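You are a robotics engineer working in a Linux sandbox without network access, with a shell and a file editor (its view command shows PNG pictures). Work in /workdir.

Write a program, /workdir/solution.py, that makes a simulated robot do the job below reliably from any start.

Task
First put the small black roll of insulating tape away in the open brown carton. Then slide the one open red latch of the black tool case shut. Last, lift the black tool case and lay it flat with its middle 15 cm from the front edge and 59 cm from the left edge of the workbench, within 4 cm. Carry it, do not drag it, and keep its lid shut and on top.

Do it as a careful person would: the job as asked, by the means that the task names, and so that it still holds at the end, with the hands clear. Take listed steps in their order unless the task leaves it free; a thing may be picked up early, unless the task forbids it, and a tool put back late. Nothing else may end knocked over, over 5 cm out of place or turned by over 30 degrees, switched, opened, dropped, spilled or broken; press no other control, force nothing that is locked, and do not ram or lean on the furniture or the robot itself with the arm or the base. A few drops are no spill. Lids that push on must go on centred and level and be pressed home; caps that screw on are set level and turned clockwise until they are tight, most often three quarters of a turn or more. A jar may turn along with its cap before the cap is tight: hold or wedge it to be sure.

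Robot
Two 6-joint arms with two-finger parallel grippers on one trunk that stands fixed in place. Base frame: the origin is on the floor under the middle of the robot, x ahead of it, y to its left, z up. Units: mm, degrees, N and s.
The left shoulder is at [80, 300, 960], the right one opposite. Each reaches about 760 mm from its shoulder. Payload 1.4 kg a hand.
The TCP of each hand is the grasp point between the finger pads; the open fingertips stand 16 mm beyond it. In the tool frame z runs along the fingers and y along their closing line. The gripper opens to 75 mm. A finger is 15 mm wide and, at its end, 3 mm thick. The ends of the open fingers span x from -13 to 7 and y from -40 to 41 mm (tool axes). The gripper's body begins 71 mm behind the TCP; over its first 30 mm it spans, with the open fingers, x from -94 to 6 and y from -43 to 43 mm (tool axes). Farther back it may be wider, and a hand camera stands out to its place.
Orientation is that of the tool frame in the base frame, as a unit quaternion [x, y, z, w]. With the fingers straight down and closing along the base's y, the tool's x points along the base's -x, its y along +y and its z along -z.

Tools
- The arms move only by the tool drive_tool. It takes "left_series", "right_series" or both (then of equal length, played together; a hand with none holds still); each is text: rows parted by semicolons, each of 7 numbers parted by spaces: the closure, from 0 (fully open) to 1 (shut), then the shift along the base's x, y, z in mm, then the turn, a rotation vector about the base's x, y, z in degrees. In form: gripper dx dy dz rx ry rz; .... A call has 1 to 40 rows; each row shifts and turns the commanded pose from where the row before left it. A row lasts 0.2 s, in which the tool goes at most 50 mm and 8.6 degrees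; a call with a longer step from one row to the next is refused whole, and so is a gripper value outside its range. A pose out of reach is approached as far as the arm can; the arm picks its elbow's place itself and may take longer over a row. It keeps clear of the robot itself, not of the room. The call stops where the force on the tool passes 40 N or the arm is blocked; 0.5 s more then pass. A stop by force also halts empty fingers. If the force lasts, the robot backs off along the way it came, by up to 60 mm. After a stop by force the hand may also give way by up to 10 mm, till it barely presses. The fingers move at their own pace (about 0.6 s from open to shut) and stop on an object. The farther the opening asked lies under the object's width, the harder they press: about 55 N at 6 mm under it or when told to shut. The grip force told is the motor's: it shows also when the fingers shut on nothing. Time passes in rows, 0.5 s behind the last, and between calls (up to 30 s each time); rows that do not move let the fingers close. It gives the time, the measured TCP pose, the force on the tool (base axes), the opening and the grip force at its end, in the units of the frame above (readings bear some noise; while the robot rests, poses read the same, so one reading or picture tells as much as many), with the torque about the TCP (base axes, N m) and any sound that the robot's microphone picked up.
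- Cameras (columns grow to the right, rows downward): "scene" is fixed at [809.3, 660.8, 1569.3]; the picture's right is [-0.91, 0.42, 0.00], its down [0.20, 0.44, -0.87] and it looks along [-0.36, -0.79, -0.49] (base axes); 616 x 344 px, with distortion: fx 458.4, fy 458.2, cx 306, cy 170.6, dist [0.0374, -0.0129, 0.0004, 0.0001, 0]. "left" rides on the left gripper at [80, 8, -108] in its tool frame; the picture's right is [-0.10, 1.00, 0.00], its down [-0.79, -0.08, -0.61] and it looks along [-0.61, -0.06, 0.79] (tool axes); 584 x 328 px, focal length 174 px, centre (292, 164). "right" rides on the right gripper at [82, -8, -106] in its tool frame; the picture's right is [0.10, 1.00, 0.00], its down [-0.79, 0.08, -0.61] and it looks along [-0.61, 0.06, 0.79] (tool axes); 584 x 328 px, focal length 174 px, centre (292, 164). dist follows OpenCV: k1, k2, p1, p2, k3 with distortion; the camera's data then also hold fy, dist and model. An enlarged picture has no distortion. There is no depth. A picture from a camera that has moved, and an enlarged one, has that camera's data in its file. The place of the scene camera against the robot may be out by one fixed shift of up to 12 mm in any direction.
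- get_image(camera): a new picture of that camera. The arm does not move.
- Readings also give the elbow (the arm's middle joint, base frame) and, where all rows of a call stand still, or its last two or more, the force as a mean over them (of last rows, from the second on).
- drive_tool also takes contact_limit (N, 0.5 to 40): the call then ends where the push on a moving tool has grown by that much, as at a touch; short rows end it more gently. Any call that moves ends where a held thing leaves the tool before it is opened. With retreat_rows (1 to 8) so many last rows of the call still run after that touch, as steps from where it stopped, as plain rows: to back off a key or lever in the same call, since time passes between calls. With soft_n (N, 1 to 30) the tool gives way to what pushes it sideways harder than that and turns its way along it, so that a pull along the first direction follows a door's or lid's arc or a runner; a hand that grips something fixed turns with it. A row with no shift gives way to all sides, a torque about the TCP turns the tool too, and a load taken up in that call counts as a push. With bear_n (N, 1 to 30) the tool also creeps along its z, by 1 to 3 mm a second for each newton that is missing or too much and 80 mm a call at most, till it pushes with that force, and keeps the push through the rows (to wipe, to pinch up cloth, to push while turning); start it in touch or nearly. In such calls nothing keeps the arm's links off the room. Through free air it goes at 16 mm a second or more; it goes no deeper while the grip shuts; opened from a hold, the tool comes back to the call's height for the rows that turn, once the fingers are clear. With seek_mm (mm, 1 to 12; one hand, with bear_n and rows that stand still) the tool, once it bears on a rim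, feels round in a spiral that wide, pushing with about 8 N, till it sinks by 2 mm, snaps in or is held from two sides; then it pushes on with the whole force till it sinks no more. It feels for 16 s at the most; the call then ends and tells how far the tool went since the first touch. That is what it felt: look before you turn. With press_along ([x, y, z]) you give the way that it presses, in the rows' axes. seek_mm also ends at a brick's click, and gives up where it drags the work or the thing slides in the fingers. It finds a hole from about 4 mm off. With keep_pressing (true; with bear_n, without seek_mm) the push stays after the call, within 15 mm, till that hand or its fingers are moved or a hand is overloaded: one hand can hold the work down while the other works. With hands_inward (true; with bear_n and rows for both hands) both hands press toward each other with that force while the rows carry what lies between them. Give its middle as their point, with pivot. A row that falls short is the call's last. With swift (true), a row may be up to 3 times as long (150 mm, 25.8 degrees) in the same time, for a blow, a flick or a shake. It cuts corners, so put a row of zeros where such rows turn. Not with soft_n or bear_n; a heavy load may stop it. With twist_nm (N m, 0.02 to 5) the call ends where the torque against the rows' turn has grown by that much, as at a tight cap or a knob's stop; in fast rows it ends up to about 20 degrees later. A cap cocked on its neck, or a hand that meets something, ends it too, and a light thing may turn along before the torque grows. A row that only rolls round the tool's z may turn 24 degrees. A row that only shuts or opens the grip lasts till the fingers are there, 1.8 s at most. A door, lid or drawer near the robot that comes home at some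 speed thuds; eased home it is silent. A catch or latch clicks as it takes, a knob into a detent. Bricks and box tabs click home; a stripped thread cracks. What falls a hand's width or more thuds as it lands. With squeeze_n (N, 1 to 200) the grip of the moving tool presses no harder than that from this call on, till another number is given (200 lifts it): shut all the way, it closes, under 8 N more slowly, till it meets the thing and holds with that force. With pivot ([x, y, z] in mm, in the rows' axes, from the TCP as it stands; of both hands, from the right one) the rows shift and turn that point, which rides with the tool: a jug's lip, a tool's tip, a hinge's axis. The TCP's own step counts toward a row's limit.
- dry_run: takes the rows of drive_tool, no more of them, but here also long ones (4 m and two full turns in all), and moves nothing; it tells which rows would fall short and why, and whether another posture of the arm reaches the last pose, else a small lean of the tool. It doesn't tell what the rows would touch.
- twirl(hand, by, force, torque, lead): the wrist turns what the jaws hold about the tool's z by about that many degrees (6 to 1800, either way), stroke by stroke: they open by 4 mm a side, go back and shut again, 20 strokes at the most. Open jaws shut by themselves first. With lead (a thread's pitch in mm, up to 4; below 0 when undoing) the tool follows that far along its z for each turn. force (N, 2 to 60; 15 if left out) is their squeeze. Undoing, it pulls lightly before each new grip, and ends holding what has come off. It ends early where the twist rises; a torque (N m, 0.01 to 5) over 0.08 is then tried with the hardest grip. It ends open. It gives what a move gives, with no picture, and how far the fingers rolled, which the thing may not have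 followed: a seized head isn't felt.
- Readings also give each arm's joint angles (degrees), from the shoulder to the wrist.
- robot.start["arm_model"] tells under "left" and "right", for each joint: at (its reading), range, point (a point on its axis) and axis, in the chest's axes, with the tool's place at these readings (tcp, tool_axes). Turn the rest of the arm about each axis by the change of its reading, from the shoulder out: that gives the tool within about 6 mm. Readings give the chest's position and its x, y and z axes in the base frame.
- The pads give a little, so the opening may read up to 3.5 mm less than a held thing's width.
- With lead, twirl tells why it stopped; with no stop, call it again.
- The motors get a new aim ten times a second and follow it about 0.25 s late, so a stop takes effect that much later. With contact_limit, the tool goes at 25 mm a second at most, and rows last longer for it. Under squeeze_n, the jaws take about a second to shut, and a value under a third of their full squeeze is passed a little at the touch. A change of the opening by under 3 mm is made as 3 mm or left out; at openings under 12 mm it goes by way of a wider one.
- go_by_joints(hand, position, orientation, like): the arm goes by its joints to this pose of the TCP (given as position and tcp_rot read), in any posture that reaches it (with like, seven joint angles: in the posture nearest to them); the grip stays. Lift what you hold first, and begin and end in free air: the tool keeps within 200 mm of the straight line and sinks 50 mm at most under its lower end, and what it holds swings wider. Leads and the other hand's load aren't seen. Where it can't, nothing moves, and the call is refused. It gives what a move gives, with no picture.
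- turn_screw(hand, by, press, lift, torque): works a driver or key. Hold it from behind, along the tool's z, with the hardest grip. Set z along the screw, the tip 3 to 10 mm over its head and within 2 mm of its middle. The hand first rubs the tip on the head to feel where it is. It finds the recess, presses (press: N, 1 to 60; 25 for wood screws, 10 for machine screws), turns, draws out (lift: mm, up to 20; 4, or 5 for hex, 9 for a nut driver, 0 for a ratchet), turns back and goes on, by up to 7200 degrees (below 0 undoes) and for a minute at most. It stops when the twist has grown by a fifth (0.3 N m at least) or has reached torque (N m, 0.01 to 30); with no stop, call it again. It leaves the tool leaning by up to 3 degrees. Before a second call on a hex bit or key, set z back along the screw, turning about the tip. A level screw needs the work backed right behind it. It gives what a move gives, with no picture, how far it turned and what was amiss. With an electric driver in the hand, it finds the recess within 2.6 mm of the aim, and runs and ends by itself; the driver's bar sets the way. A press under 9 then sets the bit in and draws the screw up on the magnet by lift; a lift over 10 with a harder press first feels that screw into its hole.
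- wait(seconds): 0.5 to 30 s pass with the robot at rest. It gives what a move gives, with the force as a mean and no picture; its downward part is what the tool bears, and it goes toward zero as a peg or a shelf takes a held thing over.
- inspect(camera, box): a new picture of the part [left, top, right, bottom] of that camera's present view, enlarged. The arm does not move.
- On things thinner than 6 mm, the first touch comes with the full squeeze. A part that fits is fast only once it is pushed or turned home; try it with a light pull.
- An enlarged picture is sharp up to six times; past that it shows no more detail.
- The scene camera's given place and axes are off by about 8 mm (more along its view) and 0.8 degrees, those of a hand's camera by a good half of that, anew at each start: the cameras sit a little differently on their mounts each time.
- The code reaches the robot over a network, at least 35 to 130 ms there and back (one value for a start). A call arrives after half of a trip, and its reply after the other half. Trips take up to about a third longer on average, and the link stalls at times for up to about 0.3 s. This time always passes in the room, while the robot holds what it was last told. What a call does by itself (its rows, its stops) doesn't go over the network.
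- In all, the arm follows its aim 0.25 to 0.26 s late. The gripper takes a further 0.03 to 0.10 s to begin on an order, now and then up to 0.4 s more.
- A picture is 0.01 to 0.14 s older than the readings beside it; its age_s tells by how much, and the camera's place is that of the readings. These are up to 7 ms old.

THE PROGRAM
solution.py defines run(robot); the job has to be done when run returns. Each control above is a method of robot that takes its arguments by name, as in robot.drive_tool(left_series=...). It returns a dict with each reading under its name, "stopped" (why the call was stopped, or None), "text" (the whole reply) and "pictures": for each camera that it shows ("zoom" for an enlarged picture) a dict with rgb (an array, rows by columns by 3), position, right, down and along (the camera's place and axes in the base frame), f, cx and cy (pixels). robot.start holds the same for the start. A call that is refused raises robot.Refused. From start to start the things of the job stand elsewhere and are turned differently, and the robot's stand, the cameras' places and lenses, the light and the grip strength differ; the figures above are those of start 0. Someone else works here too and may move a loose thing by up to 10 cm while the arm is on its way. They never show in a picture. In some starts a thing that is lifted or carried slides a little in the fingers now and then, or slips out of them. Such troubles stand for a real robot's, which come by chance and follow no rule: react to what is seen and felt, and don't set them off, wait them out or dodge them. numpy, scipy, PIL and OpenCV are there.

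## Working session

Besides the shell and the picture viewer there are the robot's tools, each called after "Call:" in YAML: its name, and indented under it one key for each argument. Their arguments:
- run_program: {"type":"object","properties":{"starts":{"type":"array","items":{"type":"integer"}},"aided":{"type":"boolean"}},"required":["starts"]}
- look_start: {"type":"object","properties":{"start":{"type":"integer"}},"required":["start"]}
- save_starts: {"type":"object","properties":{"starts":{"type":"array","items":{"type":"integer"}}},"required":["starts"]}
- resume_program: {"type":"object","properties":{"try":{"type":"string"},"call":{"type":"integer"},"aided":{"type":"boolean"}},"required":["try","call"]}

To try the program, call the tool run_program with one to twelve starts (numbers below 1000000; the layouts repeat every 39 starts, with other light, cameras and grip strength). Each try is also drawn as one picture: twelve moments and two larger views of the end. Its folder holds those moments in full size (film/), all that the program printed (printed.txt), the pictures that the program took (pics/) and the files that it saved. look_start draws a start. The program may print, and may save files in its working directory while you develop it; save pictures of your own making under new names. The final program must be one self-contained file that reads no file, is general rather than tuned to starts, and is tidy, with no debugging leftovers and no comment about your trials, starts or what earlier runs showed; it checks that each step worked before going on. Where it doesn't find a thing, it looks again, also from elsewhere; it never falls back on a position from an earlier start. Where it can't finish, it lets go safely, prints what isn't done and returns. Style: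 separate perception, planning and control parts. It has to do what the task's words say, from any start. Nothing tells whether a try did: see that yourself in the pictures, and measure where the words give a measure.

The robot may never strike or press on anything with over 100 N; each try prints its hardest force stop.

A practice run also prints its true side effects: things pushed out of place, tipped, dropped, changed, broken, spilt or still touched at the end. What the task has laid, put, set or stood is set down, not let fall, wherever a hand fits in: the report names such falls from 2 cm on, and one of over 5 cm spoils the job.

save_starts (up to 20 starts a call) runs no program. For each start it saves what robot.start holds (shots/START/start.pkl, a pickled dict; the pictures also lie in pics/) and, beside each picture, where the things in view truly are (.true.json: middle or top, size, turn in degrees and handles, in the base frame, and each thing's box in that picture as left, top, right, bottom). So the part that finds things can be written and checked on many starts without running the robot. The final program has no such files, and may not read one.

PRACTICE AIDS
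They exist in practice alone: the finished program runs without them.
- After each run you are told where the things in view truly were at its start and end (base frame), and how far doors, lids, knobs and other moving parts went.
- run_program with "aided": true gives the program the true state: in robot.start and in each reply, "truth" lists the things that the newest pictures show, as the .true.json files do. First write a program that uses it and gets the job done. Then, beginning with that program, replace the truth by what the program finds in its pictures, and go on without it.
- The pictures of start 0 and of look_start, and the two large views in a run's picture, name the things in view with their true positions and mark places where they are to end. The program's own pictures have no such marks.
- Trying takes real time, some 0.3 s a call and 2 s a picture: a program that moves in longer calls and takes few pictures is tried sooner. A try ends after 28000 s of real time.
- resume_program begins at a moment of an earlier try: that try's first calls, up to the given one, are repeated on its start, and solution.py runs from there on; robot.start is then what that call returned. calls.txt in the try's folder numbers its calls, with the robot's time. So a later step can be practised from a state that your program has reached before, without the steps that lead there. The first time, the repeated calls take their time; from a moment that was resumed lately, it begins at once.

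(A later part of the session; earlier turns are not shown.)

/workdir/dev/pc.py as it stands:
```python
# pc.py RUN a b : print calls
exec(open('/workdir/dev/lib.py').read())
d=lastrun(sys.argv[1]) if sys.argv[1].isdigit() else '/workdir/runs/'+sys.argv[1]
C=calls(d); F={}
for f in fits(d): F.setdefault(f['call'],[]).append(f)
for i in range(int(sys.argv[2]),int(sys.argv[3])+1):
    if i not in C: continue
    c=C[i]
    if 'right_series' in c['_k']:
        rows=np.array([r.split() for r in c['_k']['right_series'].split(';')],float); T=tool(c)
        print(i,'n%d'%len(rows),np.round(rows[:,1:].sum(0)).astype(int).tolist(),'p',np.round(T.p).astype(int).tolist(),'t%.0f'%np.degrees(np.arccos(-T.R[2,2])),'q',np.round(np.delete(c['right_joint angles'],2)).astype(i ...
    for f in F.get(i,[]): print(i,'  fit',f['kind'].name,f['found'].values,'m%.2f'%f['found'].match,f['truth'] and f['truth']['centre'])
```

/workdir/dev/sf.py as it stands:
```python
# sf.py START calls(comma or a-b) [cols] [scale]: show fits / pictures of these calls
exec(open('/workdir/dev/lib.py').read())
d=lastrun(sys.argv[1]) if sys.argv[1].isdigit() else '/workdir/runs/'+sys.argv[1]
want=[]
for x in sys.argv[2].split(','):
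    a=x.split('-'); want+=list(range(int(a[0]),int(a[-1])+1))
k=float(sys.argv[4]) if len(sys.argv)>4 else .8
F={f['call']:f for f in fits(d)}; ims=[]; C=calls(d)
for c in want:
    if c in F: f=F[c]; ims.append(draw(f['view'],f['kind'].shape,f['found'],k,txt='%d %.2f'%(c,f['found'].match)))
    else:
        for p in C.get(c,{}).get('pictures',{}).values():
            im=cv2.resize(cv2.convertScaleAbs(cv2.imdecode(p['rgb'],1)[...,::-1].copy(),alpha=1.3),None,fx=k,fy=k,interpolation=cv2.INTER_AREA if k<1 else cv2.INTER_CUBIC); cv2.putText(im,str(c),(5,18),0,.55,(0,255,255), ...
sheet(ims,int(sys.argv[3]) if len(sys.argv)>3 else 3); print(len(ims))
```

Call:
run_program:
  starts: [41,20,37,8]
  aided: true

```text
start 41: the program ran to its end; ended at 435 s after 247 calls; force stops 0; side effects: none; picture: runs/030_start41/film.png
truly, at the start (base frame, mm): insulating tape roll middle [620.0, -420.0, 984.0], turned -90.0 degrees; small carton middle [470.0, -119.0, 934.0], turned -12.0 degrees; left case latch middle [511.0, -258.0, 938.0], slid to 26.0 (shut 0.0, open 26.0); tool case middle [613.0, -385.0, 919.0], turned -90.0 degrees; workbench top top [630.0, -660.0, 900.0], turned -90.0 degrees; right case latch middle [498.0, -489.0, 938.0], slid to 0.0 (shut 0.0, open 26.0); cable scrap middle [572.0, 471.0, 904.0], turned -50.0 degrees; tool case lid middle [615.0, -385.0, 962.0], turned to -0.0 degrees (shut 0.0, open 175.0); flux pen middle [591.0, -601.0, 910.0], turned 138.0 degrees; cable scrap middle [633.0, 490.0, 904.0], turned -90.0 degrees; back carton flap middle [483.0, -56.0, 1001.0], turned to -0.0 degrees (shut -100.0, open 104.0); flux pen cap middle [586.0, -633.0, 910.0], turned 99.0 degrees; brass spacer middle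 [487.0, -143.0, 914.0], turned 28.0 degrees; brass spacer middle [468.0, -119.0, 914.0], turned 8.0 degrees; side carton flap middle [516.0, -128.0, 986.0], turned to 0.0 degrees (shut -130.0, open 80.0)
truly, at the end (base frame, mm): insulating tape roll middle [465.0, -138.0, 932.0], turned -98.0 degrees; small carton middle [470.0, -119.0, 934.0], turned -12.0 degrees; left case latch middle [377.0, -262.0, 938.0], slid to 0.0 (shut 0.0, open 26.0); tool case middle [490.0, -368.0, 919.0], turned -91.0 degrees; workbench top top [630.0, -660.0, 900.0], turned -90.0 degrees; tool case lid middle [492.0, -368.0, 962.0], turned to -0.0 degrees (shut 0.0, open 175.0); right case latch middle [374.0, -471.0, 938.0], slid to 0.0 (shut 0.0, open 26.0); brass spacer middle [487.0, -143.0, 914.0], turned 28.0 degrees; side carton flap middle [516.0, -128.0, 986.0], turned to 0.0 degrees (shut -130.0, open 80.0); back carton flap middle [483.0, -56.0, 1001.0], turned to -0.0 degrees (shut -100.0, open 104.0); cable scrap middle [572.0, 471.0, 904.0], turned -50.0 degrees; flux pen middle [591.0, -601.0, 910.0], turned 138.0 degrees; cable scrap middle [633.0, 490.0, 904.0], turned -90.0 degrees; wired control panel middle [646.0, -83.0, 922.0], turned -90.0 degrees; flux pen cap middle [586.0, -633.0, 910.0], turned 99.0 degrees
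truly, parts that move: left case latch slides from 0 (shut) to 26 (open) mm: 26 at the start, -0 to 26 on the way, 0 at the end; right case latch slides from 0 (shut) to 26 (open) mm: 0 at the start, 0 to 0 on the way, 0 at the end; tool case lid turns from 0 (shut) to 175 (open) degrees: -0 at the start, -0 to -0 on the way, -0 at the end; back carton flap turns from -100 (shut) to 104 (open) degrees: -0 at the start, -0 to -0 on the way, -0 at the end; side carton flap turns from -130 (shut) to 80 (open) degrees: 0 at the start, 0 to 0 on the way, 0 at the end; lamp upper arm turns from -30 (shut) to 50 (open) degrees: -0 at the start, -0 to -0 on the way, -0 at the end; lamp lower arm turns from -3 (shut) to 45 (open) degrees: -0 at the start, -0 to -0 on the way, -0 at the end; lamp swivel turns from -100 (shut) to 5 (open) degrees: -0 at the start, -0 to -0 on the way, -0 at the end
 #71 heard click
 #93 shut 13 46 -19 h6 w20.5 610 -384 920 y-1 t1 BF 4 -1 lag-0
 #97 cl0 14 44 -16 h6 w20.4 610 -382 941 y-1 t2 BF 24 19 lag-9
 #99 down 12 43 -20 h4 w20.2 604 -380 919 y0 t0 BF 0 0 lag-3
Setback: the case sags in the fingers.
 #118 shut 12 46 -19 h5 w20.3 603 -381 920 y-2 t1 BF 3 -1 lag-1
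 #122 cl23 14 45 -15 h6 w20.3 605 -374 942 y0 t2 BF 27 19 lag-9
 #125 cl32 14 44 -15 h6 w20.3 569 -381 957 y0 t3 BF 42 34 lag-10
 #128 cl0 15 45 -15 h7 w20.3 525 -383 958 y1 t3 BF 44 34 lag-10
 #130 down 13 44 -19 h3 w20.2 511 -384 919 y2 t0 BF 0 0 lag-3
Setback: the case sags in the fingers.
 #149 shut 14 44 -19 h6 w20.3 508 -384 920 y-1 t1 BF 4 -1 lag-1
 #153 cl0 15 43 -16 h6 w20.3 511 -381 941 y1 t3 BF 26 19 lag-8
 #155 down 13 42 -19 h4 w20.3 501 -379 919 y2 t0 BF 0 0 lag-2
Setback: the case sags in the fingers.
 #173 shut 12 46 -17 h5 w20.4 500 -379 920 y0 t1 BF 2 -1 lag-2
 #174 stopped in row 6 (right hand): the held thing left the tool; the comma [1.1, -0.4, 0.9]
Setback: the case could not be lifted.
 #190 shut 13 45 -20 h5 w20.3 514 -377 920 y-2 t1 BF 3 -1 lag-1
 #194 cl0 15 44 -16 h6 w20.3 516 -370 942 y0 t3 BF 27 19 lag-9
 #196 down 13 43 -19 h4 w20.2 506 -370 919 y0 t0 BF 1 0 lag-2
Setback: the case sags in the fingers.
 #213 shut 12 46 -18 h5 w20.3 504 -369 920 y-2 t1 BF 3 -1 lag-2
 #217 cl0 14 45 -14 h5 w20.4 506 -365 940 y0 t3 BF 23 18 lag-9
 #219 down 12 44 -18 h4 w20.3 499 -369 919 y0 t0 BF 1 0 lag-2
Setback: the case sags in the fingers.
 #238 shut 13 45 -18 h5 w20.4 496 -368 920 y-2 t1 BF 3 -1 lag-1
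 #242 cl0 14 44 -14 h5 w20.4 497 -363 937 y-1 t3 BF 20 17 lag-9
 #244 down 13 44 -18 h4 w20.3 490 -368 919 y-1 t0 BF 0 0 lag-2
Setback: the case sags in the fingers.
Not done: carrying the case to its place

start 20: the program ran to its end; ended at 442 s after 262 calls; force stops 1, the hardest at 40 N; side effects: none; picture: runs/030_start20/film.png
truly, at the start (base frame, mm): insulating tape roll middle [670.0, -420.0, 984.0], turned -90.0 degrees; small carton middle [476.0, -126.0, 934.0], turned -63.0 degrees; left case latch middle [561.0, -258.0, 938.0], slid to 26.0 (shut 0.0, open 26.0); tool case middle [663.0, -385.0, 919.0], turned -90.0 degrees; workbench top top [680.0, -660.0, 900.0], turned -90.0 degrees; side carton flap middle [498.0, -168.0, 986.0], turned to 0.0 degrees (shut -130.0, open 80.0); cable scrap middle [622.0, 471.0, 904.0], turned -50.0 degrees; right case latch middle [548.0, -489.0, 938.0], slid to 0.0 (shut 0.0, open 26.0); back carton flap middle [533.0, -96.0, 1001.0], turned to -0.0 degrees (shut -100.0, open 104.0); cable scrap middle [683.0, 490.0, 904.0], turned -90.0 degrees; tool case lid middle [665.0, -385.0, 962.0], turned to -0.0 degrees (shut 0.0, open 175.0); wired control panel middle [696.0, -83.0, 922.0], turned -90.0 degrees; flux pen middle [641.0, -601.0, 910.0], turned 138.0 degrees
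truly, at the end (base frame, mm): insulating tape roll middle [459.0, -130.0, 932.0], turned -131.0 degrees; small carton middle [476.0, -126.0, 934.0], turned -63.0 degrees; left case latch middle [499.0, -252.0, 938.0], slid to -0.0 (shut 0.0, open 26.0); tool case middle [603.0, -368.0, 919.0], turned -96.0 degrees; workbench top top [680.0, -660.0, 900.0], turned -90.0 degrees; tool case lid middle [604.0, -368.0, 962.0], turned to -0.0 degrees (shut 0.0, open 175.0); side carton flap middle [498.0, -168.0, 986.0], turned to 0.0 degrees (shut -130.0, open 80.0); back carton flap middle [533.0, -96.0, 1001.0], turned to -0.0 degrees (shut -100.0, open 104.0); wired control panel middle [696.0, -82.0, 922.0], turned -90.0 degrees; flux pen middle [641.0, -601.0, 910.0], turned 138.0 degrees; cable scrap middle [622.0, 471.0, 904.0], turned -50.0 degrees; flux pen cap middle [636.0, -633.0, 910.0], turned 99.0 degrees; lamp lower arm middle [830.0, -117.0, 1137.0], turned to -0.0 degrees (shut -3.0, open 45.0); left battery release tab middle [805.0, -561.0, 927.0], slid to -0.0 (shut 0.0, open 3.0); cordless drill middle [800.0, -597.0, 1040.0], turned -123.0 degrees; drill battery middle [788.0, -597.0, 922.0], turned -123.0 degrees
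truly, parts that move: left case latch slides from 0 (shut) to 26 (open) mm: 26 at the start, -0 to 26 on the way, -0 at the end; side carton flap turns from -130 (shut) to 80 (open) degrees: 0 at the start, 0 to 0 on the way, 0 at the end; right case latch slides from 0 (shut) to 26 (open) mm: 0 at the start, 0 to 0 on the way, 0 at the end; back carton flap turns from -100 (shut) to 104 (open) degrees: -0 at the start, -0 to -0 on the way, -0 at the end; tool case lid turns from 0 (shut) to 175 (open) degrees: -0 at the start, -0 to 0.1 on the way, -0 at the end; lamp upper arm turns from -30 (shut) to 50 (open) degrees: -0 at the start, -0 to -0 on the way, -0 at the end; drill trigger slides from 0 (shut) to 8 (open) mm: -0 at the start, -0 to -0 on the way, -0 at the end; right battery release tab slides from 0 (shut) to 3 (open) mm: -0 at the start, -0 to -0 on the way, -0 at the end
 #35 stopped in row 2 (right hand): the force on the tool passed its limit  [-2.1, 0.0, 0.4]
Setback: the arm was stopped in row 2 (right hand): the force on the tool passed its limit at 40 N (the readings are from after the stop); the commanded pose is now the measured one.
 #95 heard click
 #114 shut 9 49 -16 h7 w20.2 657 -383 921 y-1 t2 BF 5 -2 lag1
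 #118 cl0 9 46 -14 h7 w20.2 654 -383 940 y-2 t1 BF 24 19 lag-8
 #120 down 9 46 -17 h7 w20.2 654 -382 920 y-1 t1 BF 4 -1 lag-1
Setback: the case sags in the fingers.
 #136 shut 8 50 -16 h7 w20.2 651 -380 921 y-3 t2 BF 7 -2 lag1
 #140 cl0 10 46 -11 h8 w20.3 654 -378 949 y-2 t3 BF 35 25 lag-7
 #142 down 8 46 -16 h7 w20.2 648 -376 920 y-2 t1 BF 3 -1 lag-0
Setback: the case sags in the fingers.
 #158 shut 8 50 -16 h7 w20.2 642 -377 921 y-5 t2 BF 5 -2 lag-0
 #162 cl0 10 48 -12 h9 w20.3 646 -372 949 y-4 t3 BF 35 25 lag-8
 #164 down 8 46 -16 h6 w20.2 637 -371 919 y-3 t0 BF 1 0 lag-2
Setback: the case sags in the fingers.
 #182 shut 7 50 -15 h7 w20.4 633 -372 919 y-6 t0 BF 2 -1 lag-0
 #187 cl0 10 49 -11 h8 w20.4 634 -367 940 y-4 t2 BF 22 19 lag-8
 #189 down 8 47 -16 h7 w20.4 630 -371 919 y-4 t0 BF 1 0 lag-1
Setback: the case sags in the fingers.
 #207 shut 8 49 -17 h8 w20.3 625 -372 920 y-6 t1 BF 4 -1 lag0
 #211 cl0 9 48 -14 h8 w20.3 625 -366 943 y-5 t2 BF 26 22 lag-9
 #213 down 8 48 -17 h6 w20.3 618 -370 919 y-5 t0 BF 0 0 lag-2
Setback: the case sags in the fingers.
 #232 shut 8 51 -16 h7 w20.4 614 -371 920 y-7 t1 BF 3 -1 lag-0
 #236 cl0 9 50 -13 h7 w20.4 612 -367 935 y-6 t1 BF 17 16 lag-9
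 #238 down 8 49 -17 h6 w20.3 609 -369 919 y-5 t0 BF 0 0 lag-2
Setback: the case sags in the fingers.
 #254 shut 7 50 -16 h7 w20.3 603 -370 920 y-8 t1 BF 4 -1 lag-0
 #258 cl0 10 49 -10 h8 w20.4 609 -363 945 y-6 t3 BF 30 22 lag-8
 #260 down 8 47 -16 h7 w20.3 602 -368 920 y-6 t1 BF 3 -1 lag-1
Setback: the case sags in the fingers.
Not done: carrying the case to its place

start 37: the program ran to its end; ended at 424 s after 224 calls; force stops 0; side effects: none; picture: runs/030_start37/film.png
truly, at the start (base frame, mm): insulating tape roll middle [670.0, -420.0, 984.0], turned -90.0 degrees; small carton middle [432.0, -164.0, 934.0], turned 175.0 degrees; left case latch middle [561.0, -258.0, 938.0], slid to 26.0 (shut 0.0, open 26.0); tool case middle [663.0, -385.0, 919.0], turned -90.0 degrees; workbench top top [680.0, -660.0, 900.0], turned -90.0 degrees; back carton flap middle [426.0, -228.0, 1001.0], turned to -0.0 degrees (shut -100.0, open 104.0); brass spacer middle [434.0, -164.0, 914.0], turned -165.0 degrees; side carton flap middle [385.0, -160.0, 986.0], turned to 0.0 degrees (shut -130.0, open 80.0); brass spacer middle [413.0, -142.0, 914.0], turned -145.0 degrees; brass spacer middle [459.0, -146.0, 914.0], turned 175.0 degrees; cable scrap middle [622.0, 471.0, 904.0], turned -50.0 degrees; right case latch middle [548.0, -489.0, 938.0], slid to 0.0 (shut 0.0, open 26.0); cable scrap middle [683.0, 490.0, 904.0], turned -90.0 degrees; tool case lid middle [665.0, -385.0, 962.0], turned to -0.0 degrees (shut 0.0, open 175.0); wired control panel middle [696.0, -83.0, 922.0], turned -90.0 degrees; flux pen middle [641.0, -601.0, 910.0], turned 138.0 degrees
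truly, at the end (base frame, mm): insulating tape roll middle [437.0, -144.0, 932.0], turned -83.0 degrees; small carton middle [432.0, -164.0, 934.0], turned 175.0 degrees; left case latch middle [547.0, -312.0, 938.0], slid to 0.0 (shut 0.0, open 26.0); tool case middle [676.0, -398.0, 919.0], turned -82.0 degrees; workbench top top [680.0, -660.0, 900.0], turned -90.0 degrees; back carton flap middle [427.0, -226.0, 1002.0], turned to 4.2 degrees (shut -100.0, open 104.0); brass spacer middle [434.0, -164.0, 914.0], turned -165.0 degrees; side carton flap middle [385.0, -160.0, 986.0], turned to 0.0 degrees (shut -130.0, open 80.0); tool case lid middle [678.0, -398.0, 962.0], turned to -0.0 degrees (shut 0.0, open 175.0); right case latch middle [578.0, -518.0, 938.0], slid to 0.0 (shut 0.0, open 26.0); wired control panel middle [696.0, -83.0, 922.0], turned -90.0 degrees; flux pen middle [641.0, -601.0, 910.0], turned 138.0 degrees; flux pen cap middle [636.0, -633.0, 910.0], turned 99.0 degrees; lamp lower arm middle [830.0, -117.0, 1137.0], turned to -0.0 degrees (shut -3.0, open 45.0); cable scrap middle [622.0, 471.0, 904.0], turned -50.0 degrees; terminal block middle [900.0, -279.0, 907.0], turned -72.0 degrees
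truly, parts that move: left case latch slides from 0 (shut) to 26 (open) mm: 26 at the start, -0 to 26 on the way, 0 at the end; back carton flap turns from -100 (shut) to 104 (open) degrees: -0 at the start, -0 to 4.2 on the way, 4.2 at the end; side carton flap turns from -130 (shut) to 80 (open) degrees: 0 at the start, 0 to 0 on the way, 0 at the end; right case latch slides from 0 (shut) to 26 (open) mm: 0 at the start, 0 to 0 on the way, 0 at the end; tool case lid turns from 0 (shut) to 175 (open) degrees: -0 at the start, -0 to -0 on the way, -0 at the end; lamp upper arm turns from -30 (shut) to 50 (open) degrees: -0 at the start, -0 to -0 on the way, -0 at the end; lamp lower arm turns from -3 (shut) to 45 (open) degrees: -0 at the start, -0 to -0 on the way, -0 at the end; lamp swivel turns from -100 (shut) to 5 (open) degrees: -0 at the start, -0 to -0 on the way, -0 at the end
Setback: the carton was not found.
Setback: the carton was not found.
Setback: the tape is not where it was.
 #222 heard click
Not done: shutting the latch; carrying the case to its place

start 8: the program ran to its end; ended at 336 s after 197 calls; force stops 0; side effects: none; picture: runs/030_start8/film.png
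truly, at the start (base frame, mm): insulating tape roll middle [670.0, -370.0, 984.0], turned -90.0 degrees; small carton middle [520.0, 48.0, 934.0], turned 101.0 degrees; left case latch middle [561.0, -208.0, 938.0], slid to 26.0 (shut 0.0, open 26.0); tool case middle [663.0, -335.0, 919.0], turned -90.0 degrees; workbench top top [680.0, -610.0, 900.0], turned -90.0 degrees; side carton flap middle [511.0, 94.0, 986.0], turned to 0.0 degrees (shut -130.0, open 80.0); brass spacer middle [520.0, 46.0, 914.0], turned 121.0 degrees; right case latch middle [548.0, -439.0, 938.0], slid to 0.0 (shut 0.0, open 26.0); back carton flap middle [457.0, 36.0, 1001.0], turned to -0.0 degrees (shut -100.0, open 104.0); brass spacer middle [544.0, 27.0, 914.0], turned 101.0 degrees; cable scrap middle [622.0, 521.0, 904.0], turned -50.0 degrees; tool case lid middle [665.0, -335.0, 962.0], turned to -0.0 degrees (shut 0.0, open 175.0); cable scrap middle [683.0, 540.0, 904.0], turned -90.0 degrees; flux pen middle [641.0, -551.0, 910.0], turned 138.0 degrees; flux pen cap middle [636.0, -583.0, 910.0], turned 99.0 degrees; wired control panel middle [696.0, -33.0, 922.0], turned -90.0 degrees
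truly, at the end (base frame, mm): insulating tape roll middle [534.0, 53.0, 932.0], turned -41.0 degrees; small carton middle [520.0, 48.0, 934.0], turned 101.0 degrees; left case latch middle [368.0, -250.0, 938.0], slid to 0.0 (shut 0.0, open 26.0); tool case middle [485.0, -352.0, 919.0], turned -89.0 degrees; workbench top top [680.0, -610.0, 900.0], turned -90.0 degrees; tool case lid middle [487.0, -352.0, 962.0], turned to -0.0 degrees (shut 0.0, open 175.0); side carton flap middle [511.0, 94.0, 986.0], turned to 0.0 degrees (shut -130.0, open 80.0); back carton flap middle [457.0, 36.0, 1001.0], turned to -0.0 degrees (shut -100.0, open 104.0); brass spacer middle [520.0, 46.0, 914.0], turned 121.0 degrees; flux pen middle [641.0, -551.0, 910.0], turned 138.0 degrees; cable scrap middle [622.0, 521.0, 904.0], turned -50.0 degrees; flux pen cap middle [636.0, -583.0, 910.0], turned 99.0 degrees; magnifier lamp head middle [706.0, -582.0, 1403.0], turned to -0.0 degrees (shut -40.0, open 40.0); cordless drill middle [800.0, -547.0, 1040.0], turned -123.0 degrees; lamp upper arm middle [830.0, -341.0, 1316.0], turned to -0.0 degrees (shut -30.0, open 50.0); drill trigger middle [808.0, -560.0, 1055.0], slid to -0.0 (shut 0.0, open 8.0)
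truly, parts that move: left case latch slides from 0 (shut) to 26 (open) mm: 26 at the start, -0 to 26 on the way, 0 at the end; side carton flap turns from -130 (shut) to 80 (open) degrees: 0 at the start, 0 to 0 on the way, 0 at the end; right case latch slides from 0 (shut) to 26 (open) mm: 0 at the start, 0 to 0 on the way, 0 at the end; back carton flap turns from -100 (shut) to 104 (open) degrees: -0 at the start, -0 to -0 on the way, -0 at the end; tool case lid turns from 0 (shut) to 175 (open) degrees: -0 at the start, -0 to -0 on the way, -0 at the end; lamp upper arm turns from -30 (shut) to 50 (open) degrees: -0 at the start, -0 to -0 on the way, -0 at the end; drill trigger slides from 0 (shut) to 8 (open) mm: -0 at the start, -0 to -0 on the way, -0 at the end; lamp lower arm turns from -3 (shut) to 45 (open) degrees: -0 at the start, -0 to -0 on the way, -0 at the end
 #76 heard click
 #98 shut 10 49 -23 h4 w20.8 660 -333 920 y-2 t1 BF 4 -1 lag-1
 #102 cl0 13 46 -19 h4 w20.5 661 -332 944 y-1 t2 BF 29 22 lag-9
 #104 down 10 46 -22 h2 w20.2 655 -330 919 y0 t0 BF 0 0 lag-2
Setback: the case sags in the fingers.
 #122 shut 10 49 -23 h3 w20.2 649 -332 920 y-3 t1 BF 5 -1 lag-1
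 #126 cl0 12 46 -19 h3 w20.2 649 -325 944 y-1 t2 BF 27 22 lag-9
 #128 down 10 46 -22 h2 w20.2 643 -326 919 y0 t0 BF 0 0 lag-3
 #129 out of reach [-3.7, 0.4, -0.6]
Setback: the case sags in the fingers.
 #149 shut 10 48 -23 h4 w20.5 639 -326 920 y-3 t1 BF 2 -1 lag-1
 #153 cl16 11 47 -21 h3 w20.5 638 -321 941 y-2 t2 BF 23 22 lag-8
 #156 cl32 12 46 -20 h4 w20.5 606 -325 952 y-1 t3 BF 35 31 lag-9
 #159 cl33 11 46 -20 h4 w20.5 567 -334 957 y-1 t2 BF 41 36 lag-10
 #162 cl0 13 46 -20 h4 w20.5 530 -342 957 y0 t3 BF 42 34 lag-9
 #164 down 10 44 -21 h4 w20.5 527 -342 922 y0 t2 BF 3 3 lag-1
Setback: the case sags in the fingers.
 #181 shut 9 48 -23 h4 w20.5 524 -341 920 y-2 t1 BF 3 -1 lag-2
 #185 cl19 10 47 -20 h2 w20.5 525 -338 938 y-1 t3 BF 20 19 lag-9
 #189 cl35 12 47 -20 h3 w20.5 495 -351 952 y0 t3 BF 35 31 lag-9
 #191 down 10 46 -22 h1 w20.2 485 -352 919 y1 t0 BF 0 0 lag-3
 #192 out of reach [-1.1, -0.3, -0.3]
Done.
```

```bash
cd /workdir; python3 dev/sf.py 030_start41 96,121,127,152 2 1.2; cp pics/a.png pics/b.png; python3 dev/sf.py 030_start20 117,139 2 1.2; python3 -c "
import cv2,numpy as np
cv2.imwrite('/workdir/pics/a.png',np.vstack([cv2.imread('/workdir/pics/b.png'),cv2.imread('/workdir/pics/a.png')]))"; python3 dev/pc.py 030_start41 86 98
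```

```text
4
2
86 n7 [10, -2, -64, 0, 10, 0] p [497, -356, 922] t6 q [-14, 32, 77, 65, 88, 92] F [-7, 1, -2] w 43.8  
87 n1 [0, 1, -2, 0, 0, 0] p [497, -355, 922] t6 q [-14, 32, 77, 65, 88, 92] F [-2, 0, 0] w 43.8  
88 n1 [-1, 0, -2, 0, 0, 0] p [497, -355, 919] t6 q [-13, 32, 78, 64, 89, 92] F [3, -1, 2] w 43.8  
89 n1 [-1, 0, 2, 0, 0, 0] p [497, -355, 919] t6 q [-13, 32, 78, 64, 89, 92] F [2, 0, 2] w 43.8  
90 n3 [1, 28, 0, 0, 0, 0] p [497, -338, 919] t6 q [-10, 31, 80, 63, 91, 96] F [4, -4, 2] w 43.8  
91 n4 [0, 0, 0, 0, 0, 0] p [497, -339, 918] t6 q [-10, 31, 80, 63, 91, 96] F [2, -3, 1] w 23.7  
92 n4 [0, 0, 0, 0, 0, 0] p [494, -336, 918] t6 q [-10, 31, 80, 64, 90, 95] F [4, -5, 1] w 20.5  
94 n6 [40, -17, 73, -2, -14, 0] p [492, -337, 938] t5 q [-11, 31, 75, 69, 89, 95] F [-3, 2, -11] w 20.4  
95 n1 [5, 0, 2, 0, -1, 0] p [495, -337, 941] t6 q [-11, 31, 75, 69, 89, 94] F [-9, 2, -12] w 20.4  
96   fit tool case [ 619.3 -391.4  955.1   -2.6    2.1   -2.8   -0.6] m0.11 [609.0, -382.0, 940.0]
98 n7 [-44, 6, -75, 2, 15, 0] p [487, -338, 918] t4 q [-11, 31, 79, 66, 90, 94] F [0, 0, 1] w 20.2  
```

View /workdir/pics/a.png

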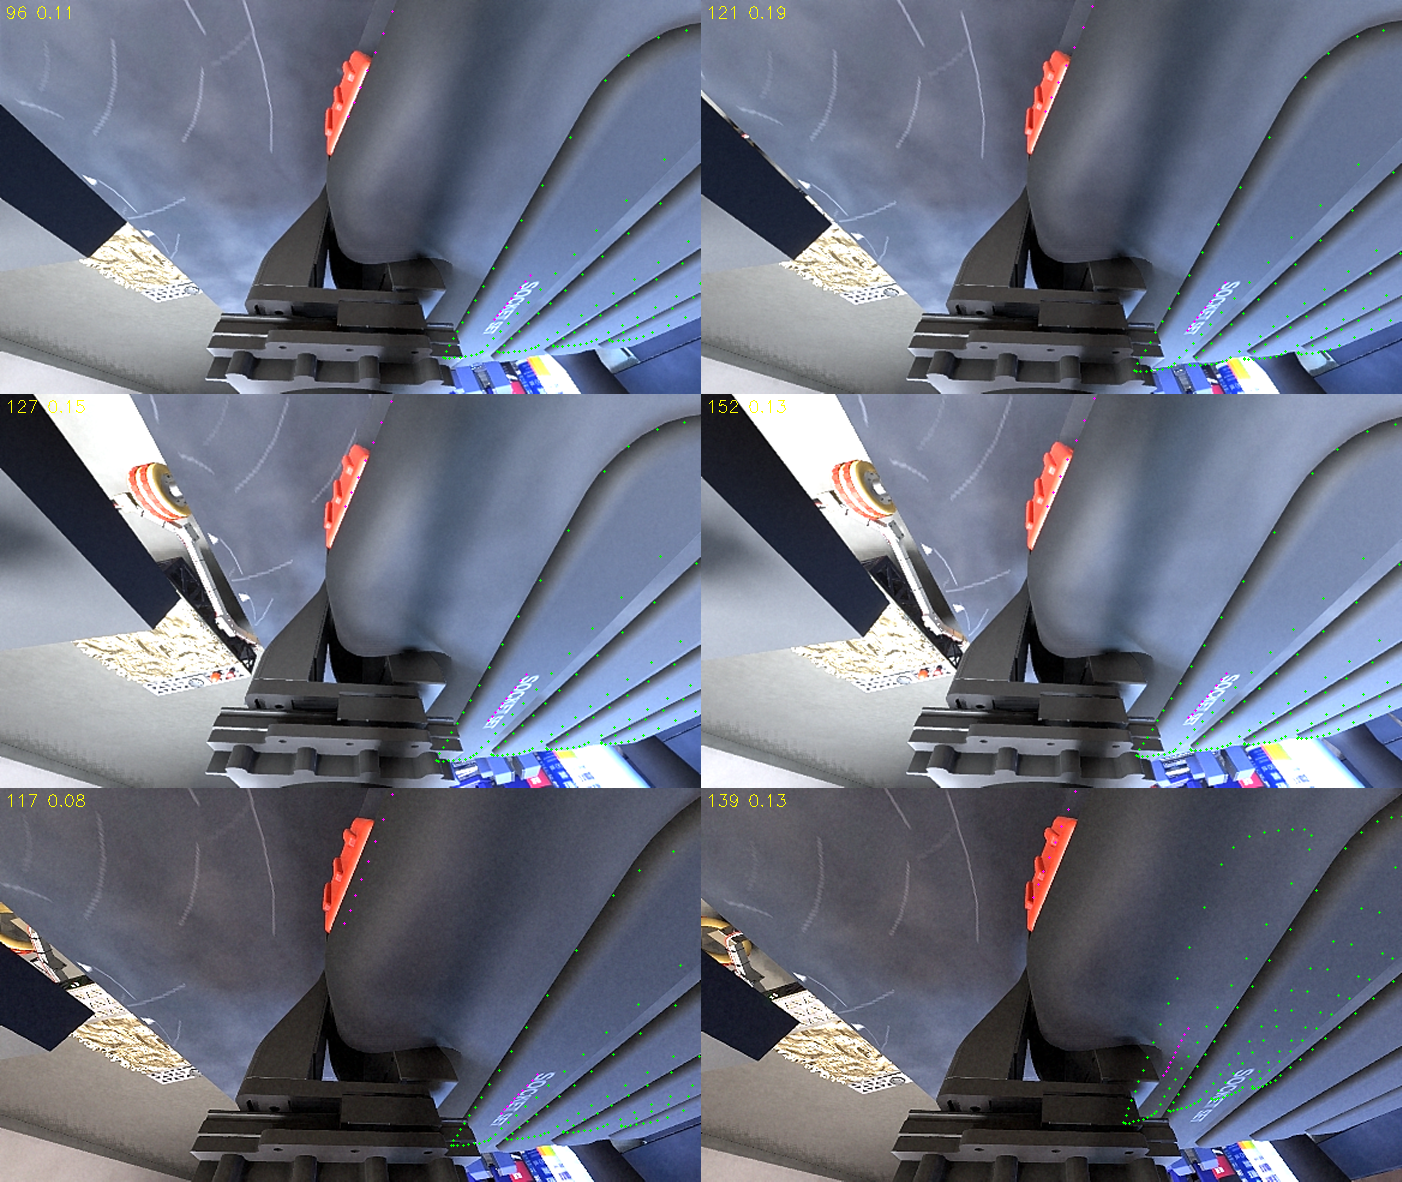

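```bash
cd /workdir; ls; wc -l src/*.py dev/*; cat dev/mk.sh; cat dev/hook.py
```

```text
__pycache__
dev
mont.py
pics
runs
shots
solution.py
src
start0
tab.py
    73 src/a_head.py
   301 src/b_engine.py
   173 src/c_shapes.py
   148 src/d_cameras.py
   354 src/e_plan.py
    81 src/g_control.py
   386 src/h_job.py
   102 dev/base.py
     1 dev/fing.txt
    61 dev/hook.py
    34 dev/kin.py
     4 dev/last.sh
    54 dev/lib.py
     5 dev/mk.sh
    11 dev/mo.py
    12 dev/pc.py
    14 dev/sf.py
    20 dev/t1.py
     6 dev/t10.py
    19 dev/t11.py
    36 dev/t12.py
    12 dev/t13.py
    12 dev/t14.py
    18 dev/t15.py
    23 dev/t16.py
    18 dev/t17.py
    36 dev/t18.py
     7 dev/t19.py
     6 dev/t2.py
     9 dev/t20.py
    19 dev/t21.py
     9 dev/t22.py
    15 dev/t23.py
    13 dev/t24.py
    14 dev/t25.py
    13 dev/t26.py
    11 dev/t27.py
    17 dev/t28.py
    11 dev/t29.py
    12 dev/t3.py
    13 dev/t30.py
    11 dev/t4.py
    12 dev/t5.py
    11 dev/t6.py
    11 dev/t7.py
     8 dev/t8.py
     9 dev/t9.py
    31 dev/util.py
    27 dev/x1.py
    27 dev/x2.py
    31 dev/x3.py
  2361 total
#!/bin/bash
# mk.sh [0|1 verbose | final] [extra file]
cd /workdir
if [ "$1" = final ]; then cat src/[a-z]_*.py > solution.py; else (cat src/[a-z]_*.py $2; echo; echo "VERBOSE=${1:-1}; SKIP_=\"$SKIP\""; cat dev/hook.py) > solution.py; fi
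python3 -m py_compile solution.py && wc -l solution.py


# ---------------- development hook ----------------
import pickle
np.set_printoptions(suppress=True, precision=1, linewidth=200)
SKIP = SKIP_; LOG = []; TRUTH = {}; STATE = {'calls': 0, 'verbose': VERBOSE}
ST0={'arm_model': {'left': {'at': [0.05, 26.5, 0.0, 92.86, 61.26, 90.39, -0.3], 'range': [[-148.0, 173.0], [-88.0, 118.0], [0.0, 0.0], [2.0, 175.0], [-88.0, 88.0], [2.0, 178.0], [-118.0, 118.0]], 'point': [[60.0, 300.0, -40.9], [80.0, 300.0, 0.0], [80.0, 300.0, 0.0], [197.8, 299.9, 236.3], [440.7, 299.7, 168.4], [479.4, 299.7, 94.0], [439.5, 299.9, 59.1]], 'axis': [[0.0, 0.0, -1.0], [0.0008, 1.0, 0.0], [0.0, 0.0, 0.0], [0.0008, 1.0, 0.0], [0.0008, 1.0, 0.0], [0.9999, -0.0008, -0.011], [0.011, -0.0067, 0.9999]], 'slides': [False, False, False, False, False, False, False], 'tcp': [394.1, 301.1, -71.4], 'tool_axes': [[-0.9999, 0.0061, 0.011], [0.0062, 1.0, 0.0067], [-0.011, 0.0067, -0.9999]]}, 'right': {'at': [0.26, 7.95, 0.0, 118.43, 53.65, 89.81, -0.27], 'range': [[-148.0, 173.0], [-88.0, 118.0], [0.0, 0.0], [2.0, 175.0], [-88.0, 88.0], [2.0, 178.0], [-118.0, 118.0]], 'point': [[60.0, -300.0, -40.9], [80.0, -299.9, 0.0], [80.0, -299.9, 0.0], [116.5, -299.7, 261.5], [349.4, -298.7, 164.5], [388.8, -298.5, 90.4], [349.3, -298.6, 55.2]], 'axis': [[0.0, 0.0, 1.0], [-0.0046, 1.0, 0.0], [0.0, 0.0, 0.0], [-0.0046, 1.0, 0.0], [-0.0046, 1.0, 0.0], [-1.0, -0.0046, 0.0005], [-0.0005, 0.0033, -1.0]], 'slides': [False, False, False, False, False, False, False], 'tcp': [305.2, -298.5, -75.8], 'tool_axes': [[-1.0, -0.0092, 0.0005], [-0.0092, 1.0, 0.0033], [-0.0005, 0.0033, -1.0]]}}, 'chest axes': [[1.0, 0.0, 0.0], [0.0, 1.0, 0.0], [0.0, 0.0, 1.0]], 'chest position': [0.1, 0.0, 960.1]}
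class Spy:
    def __init__(s, robot):
        s._r = robot; s.start = robot.start; s.Refused = robot.Refused; s._t(robot.start)
        if len(s.start.get('pictures', {})) < 3:
            s.drive_tool(right_series='0 0 0 0 0 0 0')
            pics = {c: s.get_image(camera=c)['pictures'][c] for c in ('left', 'right', 'scene')}
            s.start = {**ST0, **s.start, **s.wait(seconds=0.5), 'pictures': pics}
    def _t(s, r):
        for t in r.get('truth', []): TRUTH[t['name']] = t
    def __getattr__(s, n):
        f = getattr(s._r, n)
        def g(**k):
            r = f(**k); STATE['calls'] += 1; s._t(r)
            pics = {c: dict(p, rgb=cv2.imencode('.png', np.asarray(p['rgb']))[1]) for c, p in r.get('pictures', {}).items()}
            LOG.append(('call', STATE['calls'], n, k, dict(r, pictures=pics)))
            if r.get('stopped') or any('reach' in a for a in r):
                print(' #%d' % STATE['calls'], (r.get('stopped') or 'out of reach')[:70], r.get('right_ft_force'))
            for a, b in r.items():
                if 'sound' in a or 'hear' in a or 'micro' in a: print(' #%d' % STATE['calls'], a, str(b)[:60])
            return r
        return g
NAMES = {'latch': ('left case latch', 0), 'tool case': ('tool case', 19), 'carton': ('small carton', -34), 'tape': ('insulating tape roll', 0)}
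_find = find
def find(view, kind, guesses, spread, tries=3000):
    f = _find(view, replace(kind, least_match=-9), guesses, spread, tries)
    t = TRUTH.get(NAMES.get(kind.name, ('', 0))[0])
    if kind.name.startswith('work'): c = TRUTH.get('tool case'); t = c and dict(centre=[c['centre'][0] - 313, c['centre'][1] + 585, 900])
    fields, view.fields = view.fields, {}
    light, rgb, clear = view.light, view.rgb, view.clear
    v = dict(camera=(view.camera.p, view.camera.R), focal=view.focal, centre=view.centre, radial=view.radial, pivot=view.pivot, rgb=rgb.astype(np.uint8), clear=clear > 0)
    view.fields = fields
    LOG.append(('fit', STATE['calls'], kind.name, v, [g.values for g in guesses], spread, f.values, f.match, t))
    if STATE['verbose']:
        e = f.p - (vec(*t['centre']) + Z * NAMES.get(kind.name, (0, 0))[1]) if t else f.p
        print(' #%d' % STATE['calls'], kind.name[:6], 'm%.2f' % f.match, np.round(e).astype(int).tolist(), 'y%.0f' % f.yaw, np.round(f.lean, 1).tolist())
    return f if f.match >= kind.least_match else None
def snap(place, name='insulating tape roll', r=70):
    h = place.hand
    place.scene.picture(h.pose.p + place.scene_error + box_corners(-vec(r, r, r / 2), vec(r, r, r / 2))); place.eye.picture()
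    t = TRUTH.get(name, {})
    print(' #%d snap' % STATE['calls'], np.round(h.pose.p).astype(int).tolist(), 'w', h.opening, 'F', np.round(h.read('ft_force')).astype(int).tolist(), t.get('centre'), t.get('tilt', t.get('now')), (TRUTH['tool case']['centre'], TRUTH['tool case']['yaw']) if 'latch' in name else '')
def rep(place, tag):
    h = place.hand
    if not TRUTH: return
    place.scene.picture(h.pose.p + vec(127, -43, 7) + place.scene_error + box_corners(-vec(190, 190, 50), vec(190, 190, 50)))
    t = TRUTH['tool case']; g = TRUTH.get('left case latch', {}).get('centre', [0] * 3)[2], TRUTH['tool case lid']['pivot'][2], t['handles'][0][2]
    print(' #%d' % STATE['calls'], tag, *np.round((h.pose.p - vec(*t['handles'][0])) @ turn(Z * (t['yaw'] + 90))).astype(int), 'h%.0f' % np.degrees(np.arccos(-h.pose.R[2, 2])), 'w%.1f' % h.opening, *np.int_(t['centre']), 'y%d t%d' % (t['yaw'] + 90, t['tilt']), 'BF', *(np.int_(g) - 938)[1:], 'lag%.0f' % (h.arm.nearest(h.aim, h.joints)[0] - h.joints)[3])
_run = run
STEPS = [s for s in STEPS if s[0].__name__ not in SKIP]
def run(robot):
    try:
        _run(Spy(robot))
    finally:
        pickle.dump(LOG, open('log.pkl', 'wb'))
```

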